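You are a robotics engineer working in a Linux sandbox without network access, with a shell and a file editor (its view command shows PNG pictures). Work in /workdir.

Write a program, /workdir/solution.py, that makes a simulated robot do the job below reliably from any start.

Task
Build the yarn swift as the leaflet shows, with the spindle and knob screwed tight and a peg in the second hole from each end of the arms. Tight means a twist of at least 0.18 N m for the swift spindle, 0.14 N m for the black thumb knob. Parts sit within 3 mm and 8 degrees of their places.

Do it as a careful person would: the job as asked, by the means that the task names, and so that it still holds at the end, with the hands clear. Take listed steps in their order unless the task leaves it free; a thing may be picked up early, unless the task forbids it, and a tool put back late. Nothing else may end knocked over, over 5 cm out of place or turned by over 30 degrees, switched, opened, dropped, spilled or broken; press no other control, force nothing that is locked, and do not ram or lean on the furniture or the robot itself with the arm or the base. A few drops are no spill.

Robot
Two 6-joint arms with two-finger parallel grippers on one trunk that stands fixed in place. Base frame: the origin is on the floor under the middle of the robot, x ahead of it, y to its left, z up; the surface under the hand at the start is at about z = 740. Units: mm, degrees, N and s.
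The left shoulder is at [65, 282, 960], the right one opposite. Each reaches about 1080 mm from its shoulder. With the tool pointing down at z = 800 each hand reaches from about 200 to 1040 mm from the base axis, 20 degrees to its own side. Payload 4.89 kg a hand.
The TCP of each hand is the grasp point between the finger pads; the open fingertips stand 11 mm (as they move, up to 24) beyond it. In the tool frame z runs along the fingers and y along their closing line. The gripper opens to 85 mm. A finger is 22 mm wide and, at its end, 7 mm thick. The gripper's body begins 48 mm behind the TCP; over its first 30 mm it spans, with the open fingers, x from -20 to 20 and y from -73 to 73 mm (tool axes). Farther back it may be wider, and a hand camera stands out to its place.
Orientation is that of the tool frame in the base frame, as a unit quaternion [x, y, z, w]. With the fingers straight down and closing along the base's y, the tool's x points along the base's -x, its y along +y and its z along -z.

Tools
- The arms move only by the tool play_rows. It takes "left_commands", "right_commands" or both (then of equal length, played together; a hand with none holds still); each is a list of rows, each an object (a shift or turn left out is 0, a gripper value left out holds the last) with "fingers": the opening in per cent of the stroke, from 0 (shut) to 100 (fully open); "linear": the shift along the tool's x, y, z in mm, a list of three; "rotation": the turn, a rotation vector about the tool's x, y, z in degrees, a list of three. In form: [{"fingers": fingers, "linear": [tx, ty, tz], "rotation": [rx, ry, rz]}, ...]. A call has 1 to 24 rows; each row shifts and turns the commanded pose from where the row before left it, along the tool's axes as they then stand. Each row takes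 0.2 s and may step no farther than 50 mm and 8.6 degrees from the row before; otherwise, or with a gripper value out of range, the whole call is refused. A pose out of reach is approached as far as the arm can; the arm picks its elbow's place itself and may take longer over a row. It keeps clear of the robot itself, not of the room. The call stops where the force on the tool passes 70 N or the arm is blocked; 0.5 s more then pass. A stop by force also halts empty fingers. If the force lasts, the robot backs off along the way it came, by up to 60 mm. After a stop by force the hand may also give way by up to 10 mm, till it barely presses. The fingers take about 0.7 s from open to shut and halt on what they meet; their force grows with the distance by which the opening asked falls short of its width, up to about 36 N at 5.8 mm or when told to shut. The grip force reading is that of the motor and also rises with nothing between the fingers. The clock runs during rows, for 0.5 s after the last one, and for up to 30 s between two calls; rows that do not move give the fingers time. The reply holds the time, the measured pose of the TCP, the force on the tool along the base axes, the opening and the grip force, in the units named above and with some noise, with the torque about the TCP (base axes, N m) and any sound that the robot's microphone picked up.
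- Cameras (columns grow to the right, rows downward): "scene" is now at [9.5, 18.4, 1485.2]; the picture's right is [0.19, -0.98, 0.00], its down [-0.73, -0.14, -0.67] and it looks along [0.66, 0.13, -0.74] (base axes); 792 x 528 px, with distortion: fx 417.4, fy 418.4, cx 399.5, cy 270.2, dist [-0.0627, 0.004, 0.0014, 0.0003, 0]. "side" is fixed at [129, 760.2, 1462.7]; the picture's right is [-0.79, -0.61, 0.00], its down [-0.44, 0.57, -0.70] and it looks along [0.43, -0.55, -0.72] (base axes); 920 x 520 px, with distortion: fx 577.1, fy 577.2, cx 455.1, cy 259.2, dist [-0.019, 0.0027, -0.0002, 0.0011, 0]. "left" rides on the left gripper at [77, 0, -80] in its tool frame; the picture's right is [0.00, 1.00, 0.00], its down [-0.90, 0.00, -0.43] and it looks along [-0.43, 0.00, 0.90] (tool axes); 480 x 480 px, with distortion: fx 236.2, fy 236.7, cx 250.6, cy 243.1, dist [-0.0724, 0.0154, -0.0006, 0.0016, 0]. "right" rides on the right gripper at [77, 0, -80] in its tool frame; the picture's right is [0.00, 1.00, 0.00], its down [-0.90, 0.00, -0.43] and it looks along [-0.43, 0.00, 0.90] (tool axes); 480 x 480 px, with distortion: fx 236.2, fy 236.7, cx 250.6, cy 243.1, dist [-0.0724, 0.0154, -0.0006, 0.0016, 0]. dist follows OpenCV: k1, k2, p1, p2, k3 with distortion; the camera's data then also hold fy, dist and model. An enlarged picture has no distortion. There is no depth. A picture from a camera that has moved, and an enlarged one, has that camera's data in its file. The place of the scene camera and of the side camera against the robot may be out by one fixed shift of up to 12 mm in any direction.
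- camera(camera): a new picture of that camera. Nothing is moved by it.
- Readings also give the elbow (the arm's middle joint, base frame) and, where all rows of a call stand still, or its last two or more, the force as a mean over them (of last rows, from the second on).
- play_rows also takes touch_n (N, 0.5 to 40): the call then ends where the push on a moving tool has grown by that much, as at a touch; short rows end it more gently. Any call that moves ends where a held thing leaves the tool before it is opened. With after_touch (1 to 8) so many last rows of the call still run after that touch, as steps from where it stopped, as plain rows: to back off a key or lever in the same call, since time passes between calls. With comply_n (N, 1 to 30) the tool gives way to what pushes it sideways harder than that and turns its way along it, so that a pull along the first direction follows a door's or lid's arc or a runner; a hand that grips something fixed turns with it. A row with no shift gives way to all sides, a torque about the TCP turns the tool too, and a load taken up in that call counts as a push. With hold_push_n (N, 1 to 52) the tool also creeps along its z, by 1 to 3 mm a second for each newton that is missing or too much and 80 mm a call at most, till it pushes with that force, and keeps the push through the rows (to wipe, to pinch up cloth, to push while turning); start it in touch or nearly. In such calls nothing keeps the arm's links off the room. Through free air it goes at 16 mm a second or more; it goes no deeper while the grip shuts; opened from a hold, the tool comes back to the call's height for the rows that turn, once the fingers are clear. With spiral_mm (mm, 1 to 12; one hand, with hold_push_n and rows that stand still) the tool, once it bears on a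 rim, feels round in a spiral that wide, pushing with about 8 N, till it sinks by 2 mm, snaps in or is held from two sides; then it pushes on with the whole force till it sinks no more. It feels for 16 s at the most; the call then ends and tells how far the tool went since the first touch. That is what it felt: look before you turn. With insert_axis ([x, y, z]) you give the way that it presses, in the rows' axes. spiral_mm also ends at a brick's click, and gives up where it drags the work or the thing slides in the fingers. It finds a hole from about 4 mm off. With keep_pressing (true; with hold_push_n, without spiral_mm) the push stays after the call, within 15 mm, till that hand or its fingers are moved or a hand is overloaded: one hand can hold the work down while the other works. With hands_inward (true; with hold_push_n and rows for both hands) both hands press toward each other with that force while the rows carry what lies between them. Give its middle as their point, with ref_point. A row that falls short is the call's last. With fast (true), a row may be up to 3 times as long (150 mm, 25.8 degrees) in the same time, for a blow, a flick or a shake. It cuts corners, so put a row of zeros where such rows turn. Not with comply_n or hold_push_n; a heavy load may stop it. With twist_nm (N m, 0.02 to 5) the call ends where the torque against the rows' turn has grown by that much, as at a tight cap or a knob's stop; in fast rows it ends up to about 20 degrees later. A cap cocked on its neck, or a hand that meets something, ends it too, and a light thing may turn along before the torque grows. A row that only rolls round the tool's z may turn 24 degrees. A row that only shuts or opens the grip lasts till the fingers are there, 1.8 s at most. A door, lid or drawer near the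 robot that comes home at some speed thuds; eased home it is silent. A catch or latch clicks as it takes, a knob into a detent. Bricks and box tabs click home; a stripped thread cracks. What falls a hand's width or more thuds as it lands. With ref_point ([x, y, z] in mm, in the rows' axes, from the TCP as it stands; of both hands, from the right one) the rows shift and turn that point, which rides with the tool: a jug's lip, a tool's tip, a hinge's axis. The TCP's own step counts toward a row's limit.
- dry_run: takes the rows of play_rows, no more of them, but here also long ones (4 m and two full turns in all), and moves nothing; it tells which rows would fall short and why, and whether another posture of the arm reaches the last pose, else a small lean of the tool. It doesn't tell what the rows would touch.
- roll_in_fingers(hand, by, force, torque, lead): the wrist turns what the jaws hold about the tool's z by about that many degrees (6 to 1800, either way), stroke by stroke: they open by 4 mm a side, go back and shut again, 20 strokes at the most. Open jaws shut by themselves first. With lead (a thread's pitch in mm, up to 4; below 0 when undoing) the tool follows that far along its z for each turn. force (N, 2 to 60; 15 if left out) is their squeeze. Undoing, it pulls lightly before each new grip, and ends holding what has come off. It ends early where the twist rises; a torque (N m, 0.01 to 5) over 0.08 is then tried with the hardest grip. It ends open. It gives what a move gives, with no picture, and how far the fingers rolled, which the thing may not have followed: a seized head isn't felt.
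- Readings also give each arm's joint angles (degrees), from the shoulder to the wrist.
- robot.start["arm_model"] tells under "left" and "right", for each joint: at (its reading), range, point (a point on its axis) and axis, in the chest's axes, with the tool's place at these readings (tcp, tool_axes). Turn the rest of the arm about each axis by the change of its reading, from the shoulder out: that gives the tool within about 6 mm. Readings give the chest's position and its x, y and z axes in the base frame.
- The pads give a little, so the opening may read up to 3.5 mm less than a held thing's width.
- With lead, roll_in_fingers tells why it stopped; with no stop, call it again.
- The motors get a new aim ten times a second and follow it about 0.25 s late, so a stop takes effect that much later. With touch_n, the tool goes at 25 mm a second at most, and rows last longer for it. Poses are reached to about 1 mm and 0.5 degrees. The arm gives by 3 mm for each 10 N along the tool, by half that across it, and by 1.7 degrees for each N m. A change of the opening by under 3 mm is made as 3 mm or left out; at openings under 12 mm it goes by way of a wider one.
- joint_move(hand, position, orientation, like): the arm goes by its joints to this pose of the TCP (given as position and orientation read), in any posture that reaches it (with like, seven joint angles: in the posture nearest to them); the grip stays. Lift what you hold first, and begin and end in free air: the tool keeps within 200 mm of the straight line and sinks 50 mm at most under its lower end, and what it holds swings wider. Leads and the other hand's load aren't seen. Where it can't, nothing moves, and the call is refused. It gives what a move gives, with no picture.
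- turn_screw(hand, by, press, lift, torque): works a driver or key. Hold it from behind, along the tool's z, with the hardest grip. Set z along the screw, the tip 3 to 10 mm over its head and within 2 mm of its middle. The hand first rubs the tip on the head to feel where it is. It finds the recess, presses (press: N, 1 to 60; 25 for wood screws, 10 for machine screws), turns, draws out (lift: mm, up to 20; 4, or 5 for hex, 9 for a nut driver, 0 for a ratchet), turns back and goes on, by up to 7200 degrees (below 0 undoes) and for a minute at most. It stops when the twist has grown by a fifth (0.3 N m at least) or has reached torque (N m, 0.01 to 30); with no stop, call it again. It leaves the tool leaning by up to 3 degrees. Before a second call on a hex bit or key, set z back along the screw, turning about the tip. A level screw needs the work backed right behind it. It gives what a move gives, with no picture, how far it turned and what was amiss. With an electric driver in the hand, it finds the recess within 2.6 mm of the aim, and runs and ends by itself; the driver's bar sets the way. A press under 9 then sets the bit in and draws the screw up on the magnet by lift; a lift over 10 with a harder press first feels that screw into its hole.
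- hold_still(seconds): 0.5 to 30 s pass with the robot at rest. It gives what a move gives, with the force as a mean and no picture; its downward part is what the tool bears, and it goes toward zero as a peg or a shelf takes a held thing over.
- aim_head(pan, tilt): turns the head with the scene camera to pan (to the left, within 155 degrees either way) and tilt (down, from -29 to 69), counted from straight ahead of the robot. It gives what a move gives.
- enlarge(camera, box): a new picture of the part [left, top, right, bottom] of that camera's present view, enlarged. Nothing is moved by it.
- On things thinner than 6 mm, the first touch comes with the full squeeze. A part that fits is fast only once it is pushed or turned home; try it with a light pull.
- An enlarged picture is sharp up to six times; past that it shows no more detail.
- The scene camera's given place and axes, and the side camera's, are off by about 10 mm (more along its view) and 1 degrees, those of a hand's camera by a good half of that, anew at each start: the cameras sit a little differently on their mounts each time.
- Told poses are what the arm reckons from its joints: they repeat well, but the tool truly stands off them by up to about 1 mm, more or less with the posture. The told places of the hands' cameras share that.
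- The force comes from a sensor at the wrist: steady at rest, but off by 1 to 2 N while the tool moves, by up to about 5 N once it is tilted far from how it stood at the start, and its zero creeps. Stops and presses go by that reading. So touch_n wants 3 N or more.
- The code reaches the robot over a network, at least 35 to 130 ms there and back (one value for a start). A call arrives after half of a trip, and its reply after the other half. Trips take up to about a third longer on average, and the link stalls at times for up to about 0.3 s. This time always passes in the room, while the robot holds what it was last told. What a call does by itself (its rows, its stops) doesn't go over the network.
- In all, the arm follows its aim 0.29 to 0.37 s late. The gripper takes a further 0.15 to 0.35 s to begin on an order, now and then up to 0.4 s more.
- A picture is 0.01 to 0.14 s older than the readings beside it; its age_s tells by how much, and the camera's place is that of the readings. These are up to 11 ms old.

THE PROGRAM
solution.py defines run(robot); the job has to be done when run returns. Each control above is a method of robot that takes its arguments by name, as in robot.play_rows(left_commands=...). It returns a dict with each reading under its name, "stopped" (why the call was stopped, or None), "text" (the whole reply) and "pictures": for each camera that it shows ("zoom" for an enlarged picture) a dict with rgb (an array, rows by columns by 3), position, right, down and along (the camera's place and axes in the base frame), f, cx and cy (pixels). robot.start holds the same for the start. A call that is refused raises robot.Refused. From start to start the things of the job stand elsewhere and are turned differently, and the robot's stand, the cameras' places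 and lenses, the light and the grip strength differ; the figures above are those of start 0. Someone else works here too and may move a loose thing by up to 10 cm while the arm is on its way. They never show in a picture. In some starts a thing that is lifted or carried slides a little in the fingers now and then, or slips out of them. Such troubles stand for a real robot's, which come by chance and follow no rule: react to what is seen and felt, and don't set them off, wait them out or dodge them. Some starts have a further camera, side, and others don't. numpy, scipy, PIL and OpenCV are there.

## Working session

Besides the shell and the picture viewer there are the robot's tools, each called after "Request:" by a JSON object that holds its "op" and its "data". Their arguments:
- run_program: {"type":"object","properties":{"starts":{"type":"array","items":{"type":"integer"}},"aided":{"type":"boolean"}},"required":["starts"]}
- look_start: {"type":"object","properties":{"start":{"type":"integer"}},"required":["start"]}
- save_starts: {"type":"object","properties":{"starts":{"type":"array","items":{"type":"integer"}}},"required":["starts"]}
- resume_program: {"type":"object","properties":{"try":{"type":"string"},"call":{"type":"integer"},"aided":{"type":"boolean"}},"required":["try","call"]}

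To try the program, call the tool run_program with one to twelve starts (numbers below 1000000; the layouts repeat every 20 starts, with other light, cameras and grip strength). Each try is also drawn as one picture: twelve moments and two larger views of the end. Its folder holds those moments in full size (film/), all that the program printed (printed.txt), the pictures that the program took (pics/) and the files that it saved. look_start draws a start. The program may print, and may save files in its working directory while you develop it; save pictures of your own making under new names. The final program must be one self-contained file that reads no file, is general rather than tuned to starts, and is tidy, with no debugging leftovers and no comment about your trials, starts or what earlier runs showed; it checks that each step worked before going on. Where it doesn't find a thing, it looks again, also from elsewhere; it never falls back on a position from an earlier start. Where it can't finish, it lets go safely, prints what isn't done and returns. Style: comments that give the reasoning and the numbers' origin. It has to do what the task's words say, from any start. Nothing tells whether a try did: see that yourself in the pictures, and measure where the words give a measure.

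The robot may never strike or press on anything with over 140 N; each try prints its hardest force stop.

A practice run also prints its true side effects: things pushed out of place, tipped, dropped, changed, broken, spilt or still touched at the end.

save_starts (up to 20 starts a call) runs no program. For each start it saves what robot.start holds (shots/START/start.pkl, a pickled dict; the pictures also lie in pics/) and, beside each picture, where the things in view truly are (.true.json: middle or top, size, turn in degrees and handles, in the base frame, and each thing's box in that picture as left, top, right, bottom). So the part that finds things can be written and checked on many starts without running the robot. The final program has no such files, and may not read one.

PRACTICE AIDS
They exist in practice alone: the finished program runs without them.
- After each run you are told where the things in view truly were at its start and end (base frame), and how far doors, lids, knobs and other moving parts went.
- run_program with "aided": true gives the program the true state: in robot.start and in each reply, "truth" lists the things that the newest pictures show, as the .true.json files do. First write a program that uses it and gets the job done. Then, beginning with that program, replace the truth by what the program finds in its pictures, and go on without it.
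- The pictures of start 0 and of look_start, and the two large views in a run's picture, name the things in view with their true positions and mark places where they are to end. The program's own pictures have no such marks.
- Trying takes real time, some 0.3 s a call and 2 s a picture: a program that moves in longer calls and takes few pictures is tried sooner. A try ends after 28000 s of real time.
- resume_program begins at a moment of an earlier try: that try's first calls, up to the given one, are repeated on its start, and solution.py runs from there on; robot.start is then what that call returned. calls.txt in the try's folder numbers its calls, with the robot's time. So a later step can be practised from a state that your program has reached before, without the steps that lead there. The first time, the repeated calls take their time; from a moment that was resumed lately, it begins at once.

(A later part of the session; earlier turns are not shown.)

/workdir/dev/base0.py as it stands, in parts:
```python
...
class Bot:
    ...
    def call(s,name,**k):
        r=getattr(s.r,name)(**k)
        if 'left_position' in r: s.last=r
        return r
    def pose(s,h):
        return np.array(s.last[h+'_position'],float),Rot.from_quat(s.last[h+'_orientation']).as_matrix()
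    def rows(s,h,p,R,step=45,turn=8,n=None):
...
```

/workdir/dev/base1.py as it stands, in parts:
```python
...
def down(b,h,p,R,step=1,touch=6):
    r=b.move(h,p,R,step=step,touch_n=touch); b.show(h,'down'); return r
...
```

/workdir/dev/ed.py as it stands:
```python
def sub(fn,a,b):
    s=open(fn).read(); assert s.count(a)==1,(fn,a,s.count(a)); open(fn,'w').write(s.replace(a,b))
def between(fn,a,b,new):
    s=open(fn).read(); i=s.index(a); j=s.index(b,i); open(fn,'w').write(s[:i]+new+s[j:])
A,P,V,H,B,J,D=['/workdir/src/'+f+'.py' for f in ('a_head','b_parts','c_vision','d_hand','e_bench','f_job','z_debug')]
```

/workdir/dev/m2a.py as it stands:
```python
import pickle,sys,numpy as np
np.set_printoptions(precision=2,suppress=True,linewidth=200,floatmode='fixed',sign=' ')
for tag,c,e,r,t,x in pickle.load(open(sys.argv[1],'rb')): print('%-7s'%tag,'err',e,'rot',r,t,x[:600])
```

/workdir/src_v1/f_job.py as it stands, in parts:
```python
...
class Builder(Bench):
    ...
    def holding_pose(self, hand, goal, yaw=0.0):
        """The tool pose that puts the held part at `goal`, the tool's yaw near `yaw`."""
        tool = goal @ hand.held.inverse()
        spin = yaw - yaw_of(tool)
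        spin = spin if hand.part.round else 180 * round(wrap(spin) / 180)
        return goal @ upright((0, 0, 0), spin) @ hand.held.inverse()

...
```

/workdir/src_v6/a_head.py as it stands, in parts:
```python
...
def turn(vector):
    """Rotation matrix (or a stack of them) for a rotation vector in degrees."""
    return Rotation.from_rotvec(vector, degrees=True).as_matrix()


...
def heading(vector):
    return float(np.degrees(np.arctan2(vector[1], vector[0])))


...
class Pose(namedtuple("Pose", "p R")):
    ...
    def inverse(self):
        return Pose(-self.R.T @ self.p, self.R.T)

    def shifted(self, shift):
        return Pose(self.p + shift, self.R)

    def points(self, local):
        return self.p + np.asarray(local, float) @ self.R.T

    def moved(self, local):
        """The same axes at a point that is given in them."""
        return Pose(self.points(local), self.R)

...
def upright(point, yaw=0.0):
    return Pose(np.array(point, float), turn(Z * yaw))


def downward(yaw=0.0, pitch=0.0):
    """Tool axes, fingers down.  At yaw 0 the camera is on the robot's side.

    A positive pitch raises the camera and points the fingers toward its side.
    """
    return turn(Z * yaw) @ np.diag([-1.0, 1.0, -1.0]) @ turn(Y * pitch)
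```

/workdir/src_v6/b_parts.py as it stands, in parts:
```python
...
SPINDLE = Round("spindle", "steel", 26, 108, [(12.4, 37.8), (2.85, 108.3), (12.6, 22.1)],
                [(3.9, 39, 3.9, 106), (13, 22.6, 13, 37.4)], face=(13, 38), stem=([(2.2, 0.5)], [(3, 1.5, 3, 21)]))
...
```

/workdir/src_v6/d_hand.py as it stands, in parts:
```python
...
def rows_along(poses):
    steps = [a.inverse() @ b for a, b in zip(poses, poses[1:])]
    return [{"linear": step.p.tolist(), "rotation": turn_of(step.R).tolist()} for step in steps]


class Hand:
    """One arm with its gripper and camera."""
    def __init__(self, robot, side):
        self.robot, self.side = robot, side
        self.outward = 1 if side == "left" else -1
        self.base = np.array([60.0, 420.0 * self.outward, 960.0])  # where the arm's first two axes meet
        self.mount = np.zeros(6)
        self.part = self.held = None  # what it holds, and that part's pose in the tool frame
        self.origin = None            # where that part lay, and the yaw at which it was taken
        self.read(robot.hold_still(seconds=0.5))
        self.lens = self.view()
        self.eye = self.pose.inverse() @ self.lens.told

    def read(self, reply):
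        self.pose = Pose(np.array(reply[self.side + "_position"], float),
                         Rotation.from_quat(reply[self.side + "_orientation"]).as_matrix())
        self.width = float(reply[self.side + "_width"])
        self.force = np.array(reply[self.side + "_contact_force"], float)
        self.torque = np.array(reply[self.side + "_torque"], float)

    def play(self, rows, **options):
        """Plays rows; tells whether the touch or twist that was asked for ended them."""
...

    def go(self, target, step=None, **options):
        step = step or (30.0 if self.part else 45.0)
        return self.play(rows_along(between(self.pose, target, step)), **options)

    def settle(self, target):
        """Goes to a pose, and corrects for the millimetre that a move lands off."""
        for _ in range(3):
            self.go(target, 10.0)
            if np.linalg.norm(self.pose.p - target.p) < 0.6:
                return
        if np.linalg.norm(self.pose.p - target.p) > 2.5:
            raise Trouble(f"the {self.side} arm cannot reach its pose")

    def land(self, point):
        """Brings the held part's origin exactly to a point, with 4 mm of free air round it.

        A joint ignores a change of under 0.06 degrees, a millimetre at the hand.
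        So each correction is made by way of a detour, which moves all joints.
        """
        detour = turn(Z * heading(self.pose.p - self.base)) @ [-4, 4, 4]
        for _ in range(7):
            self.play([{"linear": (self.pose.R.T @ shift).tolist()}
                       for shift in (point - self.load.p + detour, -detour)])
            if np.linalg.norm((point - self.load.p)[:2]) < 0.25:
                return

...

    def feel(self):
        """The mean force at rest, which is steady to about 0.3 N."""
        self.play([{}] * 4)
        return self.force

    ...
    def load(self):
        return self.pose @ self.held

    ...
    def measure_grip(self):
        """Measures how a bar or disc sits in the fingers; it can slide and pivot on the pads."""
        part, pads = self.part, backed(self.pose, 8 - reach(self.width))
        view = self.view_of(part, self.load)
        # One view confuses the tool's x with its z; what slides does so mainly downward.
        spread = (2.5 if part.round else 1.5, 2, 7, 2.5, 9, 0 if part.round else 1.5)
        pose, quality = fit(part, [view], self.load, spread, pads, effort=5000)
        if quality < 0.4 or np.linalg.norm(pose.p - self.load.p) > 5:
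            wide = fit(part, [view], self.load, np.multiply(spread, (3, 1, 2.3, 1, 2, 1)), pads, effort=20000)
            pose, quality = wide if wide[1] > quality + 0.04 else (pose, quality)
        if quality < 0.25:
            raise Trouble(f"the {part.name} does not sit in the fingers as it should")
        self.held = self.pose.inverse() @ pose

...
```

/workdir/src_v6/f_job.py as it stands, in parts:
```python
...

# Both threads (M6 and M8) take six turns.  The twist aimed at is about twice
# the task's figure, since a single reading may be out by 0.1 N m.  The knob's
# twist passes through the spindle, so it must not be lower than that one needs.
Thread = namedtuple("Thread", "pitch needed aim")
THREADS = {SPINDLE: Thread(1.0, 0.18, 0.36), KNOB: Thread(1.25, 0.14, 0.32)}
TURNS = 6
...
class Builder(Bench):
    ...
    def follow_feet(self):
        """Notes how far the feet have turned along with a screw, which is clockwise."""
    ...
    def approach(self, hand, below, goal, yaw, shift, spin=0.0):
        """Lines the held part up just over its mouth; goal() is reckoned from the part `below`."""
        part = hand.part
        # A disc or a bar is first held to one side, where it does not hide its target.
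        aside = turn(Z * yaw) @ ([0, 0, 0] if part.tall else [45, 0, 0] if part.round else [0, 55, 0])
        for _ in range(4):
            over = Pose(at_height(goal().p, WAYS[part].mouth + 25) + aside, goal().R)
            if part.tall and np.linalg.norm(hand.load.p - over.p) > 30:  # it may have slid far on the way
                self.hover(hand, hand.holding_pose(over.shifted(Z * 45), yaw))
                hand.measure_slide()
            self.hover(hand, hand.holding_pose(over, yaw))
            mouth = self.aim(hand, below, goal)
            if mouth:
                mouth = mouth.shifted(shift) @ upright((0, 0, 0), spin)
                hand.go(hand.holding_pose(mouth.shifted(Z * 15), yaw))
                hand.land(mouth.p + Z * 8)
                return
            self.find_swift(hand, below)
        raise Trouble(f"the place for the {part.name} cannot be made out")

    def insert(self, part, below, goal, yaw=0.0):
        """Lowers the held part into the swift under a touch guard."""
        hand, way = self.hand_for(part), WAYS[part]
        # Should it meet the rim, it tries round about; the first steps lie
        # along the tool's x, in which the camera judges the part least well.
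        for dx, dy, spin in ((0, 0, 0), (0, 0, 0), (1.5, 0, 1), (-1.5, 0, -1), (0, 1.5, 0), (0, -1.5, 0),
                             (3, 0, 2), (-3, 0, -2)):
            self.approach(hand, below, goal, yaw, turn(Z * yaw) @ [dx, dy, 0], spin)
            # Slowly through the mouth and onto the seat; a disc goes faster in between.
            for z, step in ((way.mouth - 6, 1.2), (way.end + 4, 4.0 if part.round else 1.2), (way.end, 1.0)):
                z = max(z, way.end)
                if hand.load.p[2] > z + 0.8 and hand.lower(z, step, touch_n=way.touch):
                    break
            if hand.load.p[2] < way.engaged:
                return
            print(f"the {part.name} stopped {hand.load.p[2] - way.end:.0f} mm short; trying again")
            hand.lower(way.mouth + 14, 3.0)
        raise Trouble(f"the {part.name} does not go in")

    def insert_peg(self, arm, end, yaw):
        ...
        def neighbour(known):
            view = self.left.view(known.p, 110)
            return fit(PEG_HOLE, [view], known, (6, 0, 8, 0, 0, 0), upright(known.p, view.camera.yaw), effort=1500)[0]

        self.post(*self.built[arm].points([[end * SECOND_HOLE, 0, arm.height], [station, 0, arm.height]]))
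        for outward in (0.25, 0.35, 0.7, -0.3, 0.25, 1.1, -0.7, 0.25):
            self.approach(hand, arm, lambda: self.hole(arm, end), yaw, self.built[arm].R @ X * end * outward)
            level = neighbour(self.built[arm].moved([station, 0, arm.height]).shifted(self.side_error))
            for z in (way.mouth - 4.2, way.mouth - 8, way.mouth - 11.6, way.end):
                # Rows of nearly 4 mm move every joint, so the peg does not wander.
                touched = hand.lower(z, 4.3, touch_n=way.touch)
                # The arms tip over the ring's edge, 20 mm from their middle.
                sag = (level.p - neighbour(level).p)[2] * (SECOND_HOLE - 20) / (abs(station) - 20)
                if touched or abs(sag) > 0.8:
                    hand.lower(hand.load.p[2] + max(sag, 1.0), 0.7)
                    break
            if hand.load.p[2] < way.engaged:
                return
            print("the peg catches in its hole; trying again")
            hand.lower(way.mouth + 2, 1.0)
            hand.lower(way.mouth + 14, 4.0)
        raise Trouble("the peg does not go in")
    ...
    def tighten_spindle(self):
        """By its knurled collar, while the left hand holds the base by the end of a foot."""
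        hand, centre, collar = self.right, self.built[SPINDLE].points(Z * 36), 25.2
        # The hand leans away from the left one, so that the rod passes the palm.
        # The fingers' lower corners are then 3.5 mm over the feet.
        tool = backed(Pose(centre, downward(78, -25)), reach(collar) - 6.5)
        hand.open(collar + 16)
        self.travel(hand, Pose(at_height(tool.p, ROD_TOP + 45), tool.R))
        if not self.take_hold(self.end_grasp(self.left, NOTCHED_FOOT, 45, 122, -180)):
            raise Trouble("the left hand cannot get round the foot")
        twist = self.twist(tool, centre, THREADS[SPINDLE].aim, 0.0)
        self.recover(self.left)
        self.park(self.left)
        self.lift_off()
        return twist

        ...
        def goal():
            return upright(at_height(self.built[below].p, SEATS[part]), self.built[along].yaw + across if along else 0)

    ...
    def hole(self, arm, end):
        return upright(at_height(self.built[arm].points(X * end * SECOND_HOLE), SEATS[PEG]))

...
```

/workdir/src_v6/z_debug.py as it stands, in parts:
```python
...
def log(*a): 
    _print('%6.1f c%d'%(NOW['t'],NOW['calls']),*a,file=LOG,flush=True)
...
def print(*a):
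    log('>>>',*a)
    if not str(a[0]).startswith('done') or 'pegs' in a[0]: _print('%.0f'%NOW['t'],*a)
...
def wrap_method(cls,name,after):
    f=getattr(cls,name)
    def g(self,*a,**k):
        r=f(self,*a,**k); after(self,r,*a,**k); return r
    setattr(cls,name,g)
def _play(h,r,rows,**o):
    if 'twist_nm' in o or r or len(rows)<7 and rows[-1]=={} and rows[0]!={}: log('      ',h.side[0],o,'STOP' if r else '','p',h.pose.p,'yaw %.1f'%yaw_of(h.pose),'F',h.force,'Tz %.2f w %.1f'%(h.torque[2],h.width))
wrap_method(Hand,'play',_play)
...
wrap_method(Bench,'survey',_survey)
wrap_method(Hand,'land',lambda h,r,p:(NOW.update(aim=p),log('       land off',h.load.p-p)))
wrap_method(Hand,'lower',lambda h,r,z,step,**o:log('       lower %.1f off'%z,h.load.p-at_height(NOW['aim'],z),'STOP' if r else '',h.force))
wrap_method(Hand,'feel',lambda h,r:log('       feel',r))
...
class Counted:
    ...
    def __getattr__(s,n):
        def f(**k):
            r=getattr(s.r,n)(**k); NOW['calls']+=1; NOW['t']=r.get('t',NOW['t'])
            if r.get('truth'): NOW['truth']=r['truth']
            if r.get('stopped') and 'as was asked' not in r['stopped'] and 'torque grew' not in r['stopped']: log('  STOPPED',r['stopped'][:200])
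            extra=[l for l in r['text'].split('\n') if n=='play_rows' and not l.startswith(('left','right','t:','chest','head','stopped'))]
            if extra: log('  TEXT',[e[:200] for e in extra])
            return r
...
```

Request:
{"op": "run_program", "data": {"starts": [50], "aided": true}}

```text
start 50: the program ran to its end; ended at 91 s after 88 calls; force stops 0; side effects: none; picture: runs/047_start50/film.png
truly, at the start (base frame, mm): notched swift foot middle [779.0, -111.0, 752.0], turned 23.0 degrees; swift cross foot middle [773.0, 190.0, 756.0], turned 5.0 degrees; wooden spacer middle [704.0, -251.0, 757.0], turned -138.0 degrees; nylon bearing ring middle [707.0, -320.0, 750.0], turned 77.0 degrees; brass washer middle [650.0, -477.0, 748.0], turned 163.0 degrees; pale swift arm middle [720.0, 391.0, 755.0], turned 6.0 degrees; dark swift arm middle [729.0, 312.0, 755.0], turned 6.0 degrees; yarn peg middle [860.0, -275.0, 800.0], turned -90.0 degrees; yarn peg middle [860.0, -350.0, 800.0], turned -90.0 degrees; yarn peg middle [860.0, -425.0, 800.0], turned -90.0 degrees; yarn peg middle [780.0, -425.0, 800.0], turned -90.0 degrees; swift spindle middle [780.0, -275.0, 801.0], turned -90.0 degrees; black thumb knob middle [579.0, -447.0, 754.0], turned 137.0 degrees; parts board middle [745.0, -350.0, 754.0], turned -90.0 degrees; parts board middle [729.0, 312.0, 743.0], turned -84.0 degrees
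truly, at the end (base frame, mm): notched swift foot middle [779.0, -111.0, 752.0], turned 23.0 degrees; swift cross foot middle [773.0, 190.0, 756.0], turned 5.0 degrees; wooden spacer middle [704.0, -251.0, 757.0], turned -138.0 degrees; nylon bearing ring middle [707.0, -320.0, 750.0], turned 77.0 degrees; brass washer middle [650.0, -477.0, 748.0], turned 163.0 degrees; pale swift arm middle [720.0, 391.0, 755.0], turned 6.0 degrees; dark swift arm middle [729.0, 312.0, 755.0], turned 6.0 degrees; yarn peg middle [860.0, -275.0, 800.0], turned -90.0 degrees; yarn peg middle [860.0, -350.0, 800.0], turned -90.0 degrees; yarn peg middle [860.0, -425.0, 800.0], turned -90.0 degrees; yarn peg middle [780.0, -425.0, 800.0], turned -90.0 degrees; swift spindle middle [780.0, -275.0, 801.0], turned -90.0 degrees; black thumb knob middle [579.0, -447.0, 754.0], turned 137.0 degrees; parts board middle [745.0, -350.0, 754.0], turned -90.0 degrees; parts board middle [729.0, 312.0, 743.0], turned -84.0 degrees
```

```bash
cd /workdir && python3 dev/m2a.py runs/047_start50/m1.pkl; cat runs/047_start50/log.txt
```

```text
jm0     err [-0.30 -0.50 -0.30] rot [ 0.00  0.00 -0.11] 9.2 t: 9.2
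left_position: [449.7, 479.2, 1010.2]
left_orientation: [0.0, 1.0, 0.0, 0.0]
left_contact_force: [0.1, -0.3, -0.3]
left_torque: [0.04, 0.01, -0.01]
left_width: 85.2
left_grip_force: 0.1
left_joint angles: [-28.6, -14.0, 0.0, 121.8, 107.9, 90.0, -28.5]
left_elbow: [-27.0, 365.1, 1371.9]
right_position: [609.7, -88.5, 899.7]
right_orientation: [0.001, 1.0, 0.0, 0.0]
right_contact_force: [-0.2, 0.2, 0.1]
right_torque: [-0.01, -0.03, 0.0]
right_width: 85.2
right_grip_force: 0.0
right_joint angles: [19.0, 26.5, 0.0, 93.9, 120.5, 90.0, 19.1]
right_elbow: [237.1, -351.0, 1339.9]
chest position
jm      err [-0.30 -0.50 -0.30] rot [ 0.00  0.00 -0.11] 10.2 
jm      err [-0.43  0.29 -0.27] rot [ 0.00  0.00 -0.11] 11.1 
jm      err [-0.46  0.08 -0.24] rot [ 0.00  0.00 -0.11] 11.9 
jm      err [-0.69 -0.13 -0.31] rot [ 0.00  0.00 -0.11] 12.8 
jm      err [ 0.38 -0.34  0.42] rot [ 0.00  0.00 -0.11] 13.7 
jm      err [ 0.15 -0.55  0.45] rot [ 0.00  0.00 -0.11] 14.6 
jm      err [ 0.12  0.14  0.48] rot [ 0.00  0.00 -0.11] 15.6 
jm      err [ 0.09 -0.07  0.51] rot [ 0.00  0.00 -0.11] 16.4 
jm      err [-0.04 -0.28  0.44] rot [ 0.00  0.00 -0.11] 17.4 
jm      err [-0.27 -0.49  0.37] rot [ 0.00  0.00 -0.11] 18.2 
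jmrot   err [ 0.00  0.40 -0.10] rot [ 0.00  0.00 -0.11] 19.1 
jmrot   err [-0.10  0.40 -0.10] rot [ 0.00 -0.15 -0.31] 20.0 
jmrot   err [ 0.30 -0.50 -0.50] rot [ 0.00  0.04 -0.06] 20.9 
jmrot   err [ 0.10 -0.50 -0.40] rot [ 0.00  0.01 -0.26] 21.8 
jmrot   err [ 0.10 -0.50 -0.30] rot [ 0.01 -0.14  0.12] 22.7 
jmrot   err [ 0.10 -0.50 -0.30] rot [ 0.01 -0.29 -0.08] 23.6 
jmfar   err [ 0.21 -0.26  0.09] rot [-0.05 -0.05  0.04] 24.6 
  low   err [-0.09 -0.46 -0.60] rot [-0.05 -0.16  0.04] 25.9 
  low   err [-0.09 -0.26 -0.20] rot [-0.05 -0.16  0.04] 26.8 
  low   err [-0.09 -0.16  0.00] rot [-0.05 -0.16  0.04] 27.7 
  low   err [ 0.11 -0.16  0.30] rot [-0.05 -0.16  0.04] 28.6 
jmfar   err [-0.25 -0.13 -0.19] rot [ 0.12  0.02 -0.04] 30.0 
  low   err [-0.05 -0.03 -0.38] rot [ 0.12  0.02 -0.04] 31.4 
  low   err [-0.05  0.27  0.02] rot [ 0.12 -0.09 -0.04] 32.2 
  low   err [-0.05  0.17  0.32] rot [ 0.12 -0.09 -0.04] 33.1 
  low   err [ 0.15  0.17 -0.18] rot [ 0.12  0.02 -0.04] 34.0 
jmfar   err [-0.47 -0.35  0.13] rot [ 0.19 -0.01 -0.07] 35.4 
  low   err [-0.07 -0.25 -0.06] rot [ 0.08 -0.00  0.05] 36.6 
  low   err [ 0.03 -0.05  0.14] rot [ 0.08 -0.00  0.05] 37.5 
  low   err [-0.17 -0.05 -0.26] rot [ 0.08 -0.00  0.05] 38.4 
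  low   err [ 0.03 -0.05 -0.16] rot [ 0.08 -0.00  0.05] 39.4 
jmfar   err [-0.73  0.06 -0.31] rot [-0.23 -0.22 -0.17] 40.6 
  low   err [-0.43  0.26  0.10] rot [ 0.01  0.01 -0.06] 41.9 
  low   err [-0.43  0.16  0.20] rot [ 0.01  0.01 -0.06] 42.8 
  low   err [-0.03  0.26 -0.30] rot [ 0.01  0.01 -0.06] 43.7 
  low   err [ 0.37  0.16  0.20] rot [ 0.01  0.01 -0.06] 44.6 
jmfar   err [ 0.24 -0.16  0.49] rot [ 0.12 -0.23  0.15] 46.0 
  low   err [ 0.14 -0.06 -0.20] rot [-0.11 -0.12  0.15] 47.2 
  low   err [ 0.14  0.24 -0.10] rot [-0.11 -0.12  0.15] 48.1 
  low   err [ 0.34  0.04  0.60] rot [-0.11 -0.12  0.15] 49.0 
  low   err [-0.76  0.14 -0.20] rot [-0.11 -0.12  0.15] 49.9 
jmfar   err [-0.04 -1.24  0.19] rot [-0.11  0.01 -0.20] 52.2 
  low   err [-0.14 -0.54  0.00] rot [-0.11  0.01 -0.20] 54.3 
  low   err [ 0.16 -0.24  0.10] rot [-0.11  0.01 -0.20] 55.2 
  low   err [ 0.06 -0.44 -0.30] rot [-0.11  0.01 -0.20] 56.1 
  low   err [-0.04 -0.24  0.30] rot [-0.11  0.01 -0.20] 57.0 
jmfar   err [-0.29  0.92 -0.05] rot [-0.11 -0.04  0.16] 58.9 
  low1  err [-0.29 -0.18 -0.05] rot [-0.11 -0.04  0.16] 60.6 
  low1  err [-0.09  0.02  0.15] rot [-0.11 -0.04  0.16] 61.8 
  low1  err [-0.09  0.02  0.05] rot [-0.11 -0.04  0.16] 62.6 
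  low1  err [-0.29  0.02  0.25] rot [-0.11 -0.04  0.16] 63.5 
  low1  err [-0.19 -0.08  0.15] rot [-0.11 -0.04  0.16] 64.4 
  low1  err [-0.19 -0.08 -0.05] rot [-0.11 -0.04  0.16] 65.3 
jmfar   err [-0.45 -0.17  0.31] rot [-0.13 -0.18 -0.08] 66.4 
  low1  err [-0.15 -0.27  0.21] rot [-0.13  0.05 -0.20] 67.3 
  low1  err [-0.15 -0.17  0.11] rot [-0.13  0.05 -0.20] 68.2 
  low1  err [-0.05 -0.47  0.21] rot [-0.13  0.05 -0.20] 69.1 
  low1  err [ 0.15 -0.17  0.11] rot [-0.13  0.05 -0.20] 70.0 
  low1  err [-0.05 -0.17  0.11] rot [-0.13  0.05 -0.20] 70.9 
  low1  err [ 0.15 -0.17  0.31] rot [-0.13  0.05 -0.20] 71.8 
jm45    err [ 0.50  0.20  0.20] rot [ 0.15 -0.07 -0.01] 73.5 
y       err [ 0.40 -0.05  0.30] rot [ 0.11  0.04 -0.12] 74.4 
y       err [ 0.40 -0.30  0.30] rot [ 0.11  0.04 -0.12] 75.3 
y       err [ 0.40  0.35  0.20] rot [ 0.11  0.04 -0.12] 76.1 
y       err [ 0.40  0.10  0.30] rot [ 0.11  0.04 -0.12] 77.0 
y       err [ 0.40 -0.15  0.30] rot [ 0.11  0.04 -0.12] 77.9 
y       err [ 0.40 -0.40  0.30] rot [ 0.11  0.04 -0.12] 78.8 
y       err [ 0.30  0.45  0.10] rot [ 0.11  0.04 -0.12] 79.8 
y       err [ 0.30  0.10  0.10] rot [ 0.11  0.04 -0.12] 80.6 
y       err [ 0.30 -0.15  0.20] rot [ 0.11  0.04 -0.12] 81.5 
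y       err [ 0.10  0.70  0.20] rot [ 0.11  0.04 -0.12] 82.4 
rot     err [ 0.10  0.60  0.20] rot [ 0.26  0.17 -0.12] 83.3 
rot     err [ 0.10  0.70  0.20] rot [-0.06  0.25 -0.12] 84.2 
rot     err [ 0.10  0.70  0.20] rot [ 0.10  0.38 -0.12] 85.1 
rot     err [ 0.20  0.60  0.30] rot [-0.13 -0.12 -0.12] 86.0 
rot     err [ 0.20  0.50  0.10] rot [ 0.02  0.01 -0.12] 86.9 
rot     err [ 0.20  0.50  0.20] rot [ 0.18  0.13 -0.12] 87.8 
rot     err [ 0.20  0.50  0.20] rot [ 0.33  0.26 -0.12] 88.7 
rot     err [ 0.10  0.70  0.30] rot [-0.05 -0.17 -0.12] 89.6 
rot     err [ 0.10  0.60  0.20] rot [ 0.11 -0.04 -0.12] 90.5 
rot     err [ 0.10  0.60  0.20] rot [ 0.26  0.09 -0.12] 91.4 
   0.0 c0 [ 645.6   40.7 1000.2]
```

```bash
cd /workdir; grep -h "for outward in" runs/03[89]*/solution.py runs/040*/solution.py | sort | uniq -c; python3 dev/pg.py 038 039 040 044 | sed 's/q .*off(out,t)//' | python3 -c "
import sys,re
L=[l.rstrip() for l in sys.stdin]
def key(l):
    m=re.findall(r'(-?\d\.\d),\s*(-?\d\.\d)',l); return float(m[1][0])
for l in sorted(L,key=key): print(l)
"
```

```text
     15         for outward in (0.25, 0.35, 0.7, -0.3, 0.25, 1.1, -0.7, 0.25):
039.1 hd -151  -0.0,-0.2 -0.7, 0.3 -0.8, 0.1 sag -0.0 -0.0 -0.0 -0.1
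044.48 hd   42  -0.2,-0.1 -0.6,-0.2  0.0,-0.1 sag -0.1 -0.1 -0.1 -0.1
044.50 hd -136   0.2,-0.1 -0.6,-0.4 -0.8,-0.2 sag 1.6  thud CATCH thud
044.59 hd  135  -0.6, 0.1 -0.6, 0.1 -0.4, 0.3 sag 0.1 0.1 0.1 0.1
038.4 hd -135   0.0, 0.1 -0.4,-0.1 -0.6, 0.0 sag 0.1 0.1 0.1 0.1
039.1 hd  120  -0.0,-0.1 -0.4,-0.1  0.1,-0.3 sag -0.1 -0.0 -0.1 -0.0
038.4 hd -148  -0.3,-0.1 -0.3,-0.1 -0.2,-0.3 sag 0.0 0.1 0.1 0.1
039.7 hd -143   0.2, 0.2 -0.3, 0.4 -0.3, 0.3 sag 0.1 0.1 0.0 -0.1
040.14 hd   36  -0.2,-0.1 -0.3,-0.1 -0.0,-0.2 sag 0.1 0.1 0.1 0.1  thud
044.18 hd  -46  -0.1,-0.0 -0.3,-0.3 -0.2,-0.1 sag 0.1 0.1 0.1 0.1
044.40 hd  134  -0.1,-0.1 -0.3,-0.2 -0.2, 0.1 sag -0.2 -0.2 -0.2 -0.2
044.50 hd   45  -0.1,-0.1 -0.3,-0.3 -0.1,-0.2 sag 0.0 0.0 0.1 0.0
044.52 hd   44  -0.1,-0.3 -0.3,-0.4 -0.2,-0.2 sag -0.1 0.0 -0.0 0.0
038.4 hd  122   0.1, 0.2 -0.2, 0.3 -0.1, 0.4 sag -0.0 -0.1 -0.2 -0.1
039.1 hd -151  -0.2, 0.2 -0.2, 0.2 -0.3, 0.4 sag 1.3  CATCH
039.7 hd  -51  -0.1, 0.2 -0.2, 0.3 -0.1, 0.5 sag 0.0 -0.0 0.0 -0.0
044.17 hd  132  -0.1,-0.1 -0.2,-0.4 -0.3,-0.3 sag 0.0 -0.0 -0.0 0.0
044.17 hd  -47  -0.1, 0.2 -0.2, 0.3 -0.3, 0.3 sag -0.1 -0.0 -0.0 -0.1
044.51 hd   42  -0.1, 0.2 -0.2, 0.4 -0.2, 0.3 sag -0.1 -0.2 -0.2 -0.2
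044.56 hd -137   0.2, 0.1 -0.2, 0.3 -0.3, 0.1 sag 0.0 0.0 0.0 0.0
038.4 hd -148   0.1,-0.2 -0.1,-0.0  0.1,-0.3 sag 0.0 -0.0 0.1 -0.0
038.4 hd  -58   0.2,-0.0 -0.1,-0.4 -0.1,-0.3 sag -0.0 -0.0 -0.0 -0.0
038.4 hd   45  -0.2,-0.1 -0.1,-0.2  0.1,-0.2 sag -0.1 -0.1 -0.1 -0.0
038.4 hd  136  -0.1, 0.1 -0.1, 0.1  0.0, 0.1 sag 0.1 0.0 0.0 0.0
039.7 hd  129  -0.2, 0.1 -0.1, 0.1 -0.2,-0.2 sag -0.0 0.1 0.0 0.1
040.5 hd  134  -0.1,-0.1 -0.1,-0.2 -0.1,-0.4 sag -0.0 -0.0 0.0 0.0
040.5 hd  -45   0.0,-0.1 -0.1,-0.1  0.1,-0.1 sag 0.0 0.1 0.0 0.1  thud
044.18 hd   44  -0.1,-0.1 -0.1,-0.1 -0.6,-0.4 sag -0.0 0.0 0.0 -0.0
044.18 hd  134  -0.2,-0.1 -0.1,-0.0 -0.3,-0.1 sag 0.1 0.1 0.1 0.1
044.50 hd  134  -0.1,-0.0 -0.1,-0.1 -0.3,-0.0 sag 0.0 -0.0 0.0 0.1
044.50 hd  -46   0.1,-0.2 -0.1, 0.1  0.1, 0.4 sag -0.5 -0.4 -0.3 -0.4
044.51 hd   42   0.1,-0.2 -0.1,-0.9  0.0,-0.8 sag 2.4  CATCH
044.52 hd  -45   0.0, 0.1 -0.1, 0.0  0.1, 0.1 sag 0.0 0.1 -0.0 0.1
044.56 hd   43   0.3, 0.7 -0.1, 0.2  0.4, 0.0 sag 0.3 0.2 0.2 0.1
044.56 hd  133   0.0, 0.0 -0.1,-0.1 -0.3,-0.0 sag -0.0 -0.1 -0.1 -0.1
038.4 hd   32  -0.1, 0.2  0.0, 0.2  0.0, 0.0 sag -0.0 -0.0 -0.1 -0.1
038.4 hd  -58  -0.1,-0.0  0.0, 0.0 -0.3,-0.4 sag 0.1 -0.0 0.1 0.1
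038.4 hd -135  -0.0,-0.1  0.0, 0.0  0.1, 0.2 sag 0.1 -0.0 0.1 0.0
038.4 hd  -43  -0.2, 0.1  0.0, 0.1 -0.1,-0.1 sag -0.0 -0.0 0.0 -0.0
044.18 hd -136   0.1, 0.1 -0.0, 0.1  0.2, 0.1 sag 0.1 0.1 0.1 0.1
044.48 hd  133  -0.1,-0.2  0.0,-0.3  0.0,-0.3 sag 0.1 0.2 0.1 0.2
044.49 hd  134  -0.2, 0.1  0.0, 0.0  0.0, 0.0 sag 0.0 0.0 0.0 0.0
044.49 hd  -45   0.0, 0.1 -0.0,-0.1 -0.1, 0.1 sag -0.0 -0.0 -0.0 -0.0
044.49 hd -136   0.1,-0.2 -0.0, 0.1  0.0, 0.0 sag 0.0 0.1 0.0 0.1
044.50 hd -131   0.1, 0.1  0.0, 0.0 -0.1, 0.1 sag -0.1 -0.1 -0.1 -0.1
044.50 hd  112  -0.1, 0.1 -0.0,-0.1  0.0, 0.1 sag 0.1 0.0 0.1 -0.0
038.4 hd  -43  -0.1, 0.2  0.1, 0.1 -0.1, 0.2 sag -0.0 -0.0 -0.0 -0.0
038.4 hd  136   0.2, 0.1  0.1, 0.2  0.2, 0.3 sag 0.3 0.2 0.1 0.1
038.4 hd   46  -0.4,-0.1  0.1,-0.3 -0.0,-0.1 sag -0.0 -0.0 -0.0 -0.0
038.4 hd  -43  -0.1, 0.1  0.1,-0.1 -0.1, 0.2 sag -0.0 -0.0 0.0 0.0
038.4 hd  136  -0.1, 0.1  0.1,-0.1 -0.0,-0.1 sag -0.0 0.0 0.0 0.0
039.1 hd   30   0.0,-0.1  0.1,-0.0  0.0,-0.1 sag 0.0 0.0 0.0 0.0
039.1 hd  -60   0.1,-0.2  0.1, 0.3  0.1,-0.2 sag 0.0 0.0 0.0 0.0
039.7 hd   38   0.2, 0.5  0.1, 0.3  0.2,-0.1 sag 0.1 0.1 0.1 0.1
040.14 hd  127   0.1, 0.1  0.1, 0.5  0.2, 0.7 sag 0.0 0.0 0.0 0.0  thud thud
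044.17 hd -138   0.0,-0.1  0.1,-0.1  0.0,-0.3 sag 0.0 0.0 0.0 0.0
044.40 hd   43   0.1, 0.1  0.1,-0.1 -0.1,-0.1 sag 0.1 0.1 -0.0 0.1
044.48 hd -138   0.1, 0.1  0.1, 0.2 -0.0, 0.1 sag -0.0 0.0 0.0 0.0
044.49 hd   44   0.1, 0.2  0.1, 0.3  0.1, 0.3 sag 0.0 0.1 0.0 -0.0
044.51 hd  -47   0.0,-0.1  0.1,-0.1 -0.1,-0.5 sag -0.2 -0.2 -0.2 -0.1
044.56 hd  -46  -0.1, 0.1  0.1,-0.1  0.0, 0.0 sag 0.0 0.1 0.1 0.1
038.4 hd   32   0.1, 0.2  0.2, 0.3 -0.1,-0.1 sag 0.1 0.2 -0.0 0.0
038.4 hd   46   0.1, 0.1  0.2, 0.2 -0.1,-0.1 sag 0.1 0.0 0.0 -0.0
040.5 hd   43   0.1, 0.3  0.2, 0.2  0.2, 0.2 sag 0.1 0.1 0.2 0.2  thud
044.40 hd -137   0.1,-0.1  0.2, 0.4  0.1, 0.4 sag -0.1 -0.1 -0.1 0.0
044.52 hd -136   0.2,-0.1  0.2,-0.3  0.0,-0.3 sag -0.0 0.0 0.0 0.0
038.4 hd  122   0.3,-0.5  0.3,-0.2  0.2,-0.2 sag 0.2 0.1 0.2 0.2
040.14 hd  -53   0.3,-0.5  0.3,-0.5  0.1,-0.3 sag -0.1 -0.1 -0.1 -0.1
040.5 hd -137  -0.1,-0.1  0.3, 0.0  0.4,-0.3 sag -0.0 -0.0 0.0 0.1
044.40 hd  -46   0.1,-0.1  0.3, 0.5  0.3, 0.0 sag -0.2 -0.1 -0.0 -0.1
044.48 hd  -46   0.3, 0.0  0.3, 0.1  0.4, 0.0 sag 1.5  CATCH
044.50 hd   43   0.1, 0.1  0.3,-0.1  0.3, 0.0 sag 0.0 -0.1 -0.0 -0.0
044.59 hd  -44  -0.1,-0.4  0.3, 0.1  0.3, 0.1 sag 0.1 0.1 0.1 0.1
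038.4 hd -135   0.1,-0.1  0.4, 0.1  0.4,-0.1 sag 0.1 0.1 0.1 0.1
044.17 hd   43   0.4,-0.3  0.4,-0.3  0.2,-0.3 sag 0.6 0.1 0.2 0.1
044.48 hd  -46   0.1, 0.0  0.4, 0.1  0.4, 0.1 sag 0.1 0.0 -0.0 -0.0
044.49 hd  -45   0.6, 0.3  0.4, 0.3  0.3, 0.3 sag 0.8  CATCH
044.51 hd  133   0.8, 0.4  0.4, 0.1  0.2, 0.4 sag 0.0 0.0 -0.1 0.1
044.52 hd  135   0.2,-0.1  0.4,-0.2  0.3,-0.1 sag 0.5 0.3 0.3 0.3
044.59 hd   44  -0.1, 0.1  0.5, 0.1  0.3, 0.0 sag 0.2 -0.0 -0.1 -0.1
044.56 hd   43   0.1, 0.0  0.6,-0.1  0.4,-0.1 sag 2.6  CATCH
044.59 hd -136   0.1, 0.0  0.6,-0.2  0.5,-0.1 sag 0.1 0.0 -0.0 0.1
044.51 hd -138   0.2, 0.1  0.7, 0.0  0.6,-0.0 sag -0.0 -0.1 -0.1 -0.1
```

```bash
cd /workdir/dev && cat > e1.py <<'EOF'
from ed import *
between(H,"    def go(self, target, step=None, **options):","    def settle(",'''    def go(self, target, step=None, **options):
        """Goes straight to a pose.  Two rows of rest let the lagging arm arrive before a picture is taken."""
        step = step or (30.0 if self.part else 45.0)
        return self.play(rows_along(between(self.pose, target, step)) + ([] if options else [{}, {}]), **options)

''')
between(H,"    def land(self, point):","    def feel(",'''    def land(self, goal, slack):
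        """Lowers the held part onto a point in free air, to within `slack` along that pose's x and y.

        The arm goes toward its commanded pose by whole millimetres from where it
        stands, and strays by 0.15 mm in each call.  So a joint move first sets the
        commanded pose outright, and the hand then bobs until it has strayed onto it.
        """
        over = self.pose.shifted((goal.p - self.load.p) * [1, 1, 0])
        self.level = self.load.p[2]
        try:
            self.read(self.robot.joint_move(hand=self.side, position=over.p.tolist(), like=self.joints,
                                            orientation=Rotation.from_matrix(over.R).as_quat().tolist()))
        except self.robot.Refused:
            self.go(over)
        self.lower(goal.p[2], 4.0)
        for _ in range(40):
            if (np.abs(goal.inverse().points(self.load.p)[:2]) < slack).all():
                return
            self.play([{"linear": (self.pose.R.T @ Z * rise).tolist()} for rise in (4, -4)])

    def lower(self, z, step, **options):
        """Takes the part that has been landed straight down, or up, to a height."""
        touched = self.go(self.pose.shifted(Z * (z - self.level)), step, **options)
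        self.level = self.load.p[2] if touched else z
        return touched

''')
sub(H,'''        self.origin = None            # where that part lay, and the yaw at which it was taken
''','''        self.origin = None            # where that part lay, and the yaw at which it was taken
        self.level = None             # the height to which that part was last sent
''')
sub(H,'''        self.torque = np.array(reply[self.side + "_torque"], float)
''','''        self.torque = np.array(reply[self.side + "_torque"], float)
        self.joints = [float(angle) for angle in reply[self.side + "_joint angles"]]
''')
sub(H,'''        # One view confuses the tool's x with its z; what slides does so mainly downward.
        spread = (2.5 if part.round else 1.5, 2, 7, 2.5, 9, 0 if part.round else 1.5)''','''        # One view confuses the tool's x with its z; what slides does so mainly
        # downward.  The flat pads leave it no tilt toward either of them.
        spread = (2.5 if part.round else 1.5, 2, 7, 0, 9, 0 if part.round else 1.5)''')
# approach / insert
sub(J,'''        """Lines the held part up just over its mouth; goal() is reckoned from the part `below`."""''','''        """Brings the held part over its mouth, and returns that; goal() is reckoned from the part `below`."""''')
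sub(J,'''                hand.go(hand.holding_pose(mouth.shifted(Z * 15), yaw))
                hand.land(mouth.p + Z * 8)
                return
''','''                hand.go(hand.holding_pose(mouth.shifted(Z * 20), yaw))
                return mouth
''')
between(J,"        # Should it meet the rim, it tries round about","                z = max(z, way.end)",'''        # The chamfers take up 0.7 mm.  Should it meet the rim, it tries on two rings round
        # about, first along the tool's x, in which the camera judges the part least well.
        for radius, angle in [(0, 0)] + [(r, angle) for r in (1.1, 2.2) for angle in (0, 180, 60, 240, 120, 300)]:
            shift, spin = turn(Z * (yaw + angle)) @ X * radius, 0.7 * radius * np.cos(np.radians(angle))
            hand.land(self.approach(hand, below, goal, yaw, shift, spin).shifted(Z * 6), (0.25, 0.25))
            # Slowly through the mouth and onto the seat; a disc goes faster in between.
            for z, step in ((way.engaged - 1, 1.2), (way.end + 4, 4.0 if part.round else 1.2), (way.end, 1.0)):
''')
between(J,"        for outward in (0.25,","                # The arms tip over the ring's edge",'''        radial = self.built[arm].R @ X * end
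        for outward in (0.25, 0.25, 0.6, -0.1, 0.25, 1.0, -0.5, 0.25):
            mouth = self.approach(hand, arm, lambda: self.hole(arm, end), yaw, radial * outward)
            level = neighbour(self.built[arm].moved([station, 0, arm.height]).shifted(self.side_error))
            # The tenon has 0.45 mm of room; only across the arm does the hole give way.
            hand.land(upright(mouth.p, heading(radial)), (0.12, 0.3))
            # If at all, it catches where the chamfers end, 2 mm down.
            for z in (way.mouth - 3, way.mouth - 4.5, way.mouth - 7, way.end):
                touched = hand.lower(z, 3.1, touch_n=way.touch)
''')
sub(J,"abs(sag) > 0.8:","abs(sag) > 0.7:")
sub(J,"THREADS = {SPINDLE: Thread(1.0, 0.18, 0.36)","THREADS = {SPINDLE: Thread(1.0, 0.18, 0.46)")
between(J,"# Both threads (M6 and M8)","Thread = namedtuple",'''# Both threads (M6 and M8) take six turns.  The twist aimed at is over twice the
# task's figure, since a reading may be out by 0.1 N m, and more from a leaning hand.
''')
sub(J,'''        hand, centre, collar = self.right, self.built[SPINDLE].points(Z * 36), 25.2
''','''        hand, centre, collar = self.right, self.built[SPINDLE].points(Z * 36), 25.2
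        self.follow_feet()
''')
sub(D,"wrap_method(Hand,'land',lambda h,r,p:(NOW.update(aim=p),log('       land off',h.load.p-p)))","""_land=Hand.land
def _l(h,g,s):
    NOW['aim']=g.p; c=NOW['calls']; NOW['mute']=1; _land(h,g,s); NOW['mute']=0; log('       land off',np.array2string(h.load.p-g.p,precision=2),'calls',NOW['calls']-c)
Hand.land=_l
wrap_method(Builder,'twist',lambda b,r,*a:log('  twist %.2f'%r))""")
sub(D,"lambda h,r,z,step,**o:log('       lower","lambda h,r,z,step,**o:NOW.get('mute') or log('       lower")
sub(D,"    if 'twist_nm' in o or r or len(rows)<7 and rows[-1]=={} and rows[0]!={}:","    if 'twist_nm' in o or r:")
sub(D,"            r=getattr(s.r,n)(**k); NOW","            try: r=getattr(s.r,n)(**k)\n            except s.Refused as e: log('  REFUSED',n,e); raise\n            NOW")
EOF
python3 e1.py && cd .. && sh build.sh && grep -n "def insert" -A32 src/f_job.py | sed -n 1,62p; cat dev/tw2.py
```

```text
2234 ../solution.py
210:    def insert(self, part, below, goal, yaw=0.0):
211-        """Lowers the held part into the swift under a touch guard."""
212-        hand, way = self.hand_for(part), WAYS[part]
213-        # The chamfers take up 0.7 mm.  Should it meet the rim, it tries on two rings round
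214-        # about, first along the tool's x, in which the camera judges the part least well.
215-        for radius, angle in [(0, 0)] + [(r, angle) for r in (1.1, 2.2) for angle in (0, 180, 60, 240, 120, 300)]:
216-            shift, spin = turn(Z * (yaw + angle)) @ X * radius, 0.7 * radius * np.cos(np.radians(angle))
217-            hand.land(self.approach(hand, below, goal, yaw, shift, spin).shifted(Z * 6), (0.25, 0.25))
218-            # Slowly through the mouth and onto the seat; a disc goes faster in between.
219-            for z, step in ((way.engaged - 1, 1.2), (way.end + 4, 4.0 if part.round else 1.2), (way.end, 1.0)):
220-                z = max(z, way.end)
221-                if hand.load.p[2] > z + 0.8 and hand.lower(z, step, touch_n=way.touch):
222-                    break
223-            if hand.load.p[2] < way.engaged:
224-                return
225-            print(f"the {part.name} stopped {hand.load.p[2] - way.end:.0f} mm short; trying again")
226-            hand.lower(way.mouth + 14, 3.0)
227-        raise Trouble(f"the {part.name} does not go in")
228-
229:    def insert_peg(self, arm, end, yaw):
230-        """Eases the held peg into its hole, to 1 mm over its seat.
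231-
232-        The loose arms tip under 0.6 N at the hole, far below any touch guard, and
233-        if they snap back, or a peg drops in askew, all pegs are shaken out.  So
234-        the left camera watches the next hole in the arm for any sag.  The peg is
235-        aimed a little outward: a tipping arm moves its hole that way, and frees itself.
236-        """
237-        hand, way = self.right, WAYS[PEG]
238-        station = end * (161 if self.built[arm].R[1, 0] * end > 0 else 95)  # the neighbour on the camera's side
239-
240-        def neighbour(known):
241-            view = self.left.view(known.p, 110)
242-            return fit(PEG_HOLE, [view], known, (6, 0, 8, 0, 0, 0), upright(known.p, view.camera.yaw), effort=1500)[0]
243-
244-        self.post(*self.built[arm].points([[end * SECOND_HOLE, 0, arm.height], [station, 0, arm.height]]))
245-        radial = self.built[arm].R @ X * end
246-        for outward in (0.25, 0.25, 0.6, -0.1, 0.25, 1.0, -0.5, 0.25):
247-            mouth = self.approach(hand, arm, lambda: self.hole(arm, end), yaw, radial * outward)
248-            level = neighbour(self.built[arm].moved([station, 0, arm.height]).shifted(self.side_error))
249-            # The tenon has 0.45 mm of room; only across the arm does the hole give way.
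250-            hand.land(upright(mouth.p, heading(radial)), (0.12, 0.3))
251-            # If at all, it catches where the chamfers end, 2 mm down.
252-            for z in (way.mouth - 3, way.mouth - 4.5, way.mouth - 7, way.end):
253-                touched = hand.lower(z, 3.1, touch_n=way.touch)
254-                # The arms tip over the ring's edge, 20 mm from their middle.
255-                sag = (level.p - neighbour(level).p)[2] * (SECOND_HOLE - 20) / (abs(station) - 20)
256-                if touched or abs(sag) > 0.7:
257-                    hand.lower(hand.load.p[2] + max(sag, 1.0), 0.7)
258-                    break
259-            if hand.load.p[2] < way.engaged:
260-                return
261-            print("the peg catches in its hole; trying again")
from fv import *
import sys
for run in sys.argv[1:]:
    F=fits(run); out=[]; last=None; s0=k0=None
    for n in sorted(F):
        d=F[n]; T={k:[t for t in d.get('truth',[]) if k in t['name'].split()] for k in ('notched','spindle','knob')}
        if not T['notched'] or not T['spindle']: continue
        f,s=T['notched'][0],T['spindle'][0]
        if np.linalg.norm(np.subtract(f['centre'],s['centre'])[:2])>8: continue
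        rel=f['yaw']-s['yaw']
        if s0 is None or s['centre'][2]>815: s0=rel
        item=['%.0f/%.0f'%(wrap(rel-s0),s['centre'][2])]
        if T['knob'] and np.linalg.norm(np.subtract(f['centre'],T['knob'][0]['centre'])[:2])<60 and T['knob'][0]['centre'][2]>840:
            k=T['knob'][0]; r=s['yaw']-k['yaw']
            if k0 is None or k['centre'][2]>870: k0=r
            item.append('K%.0f/%.0f'%(wrap(r-k0),k['centre'][2]))
        if item!=last: out.append(d['who'][:6]+':'+','.join(item))
        last=item
    print(run,' '.join(out))
```

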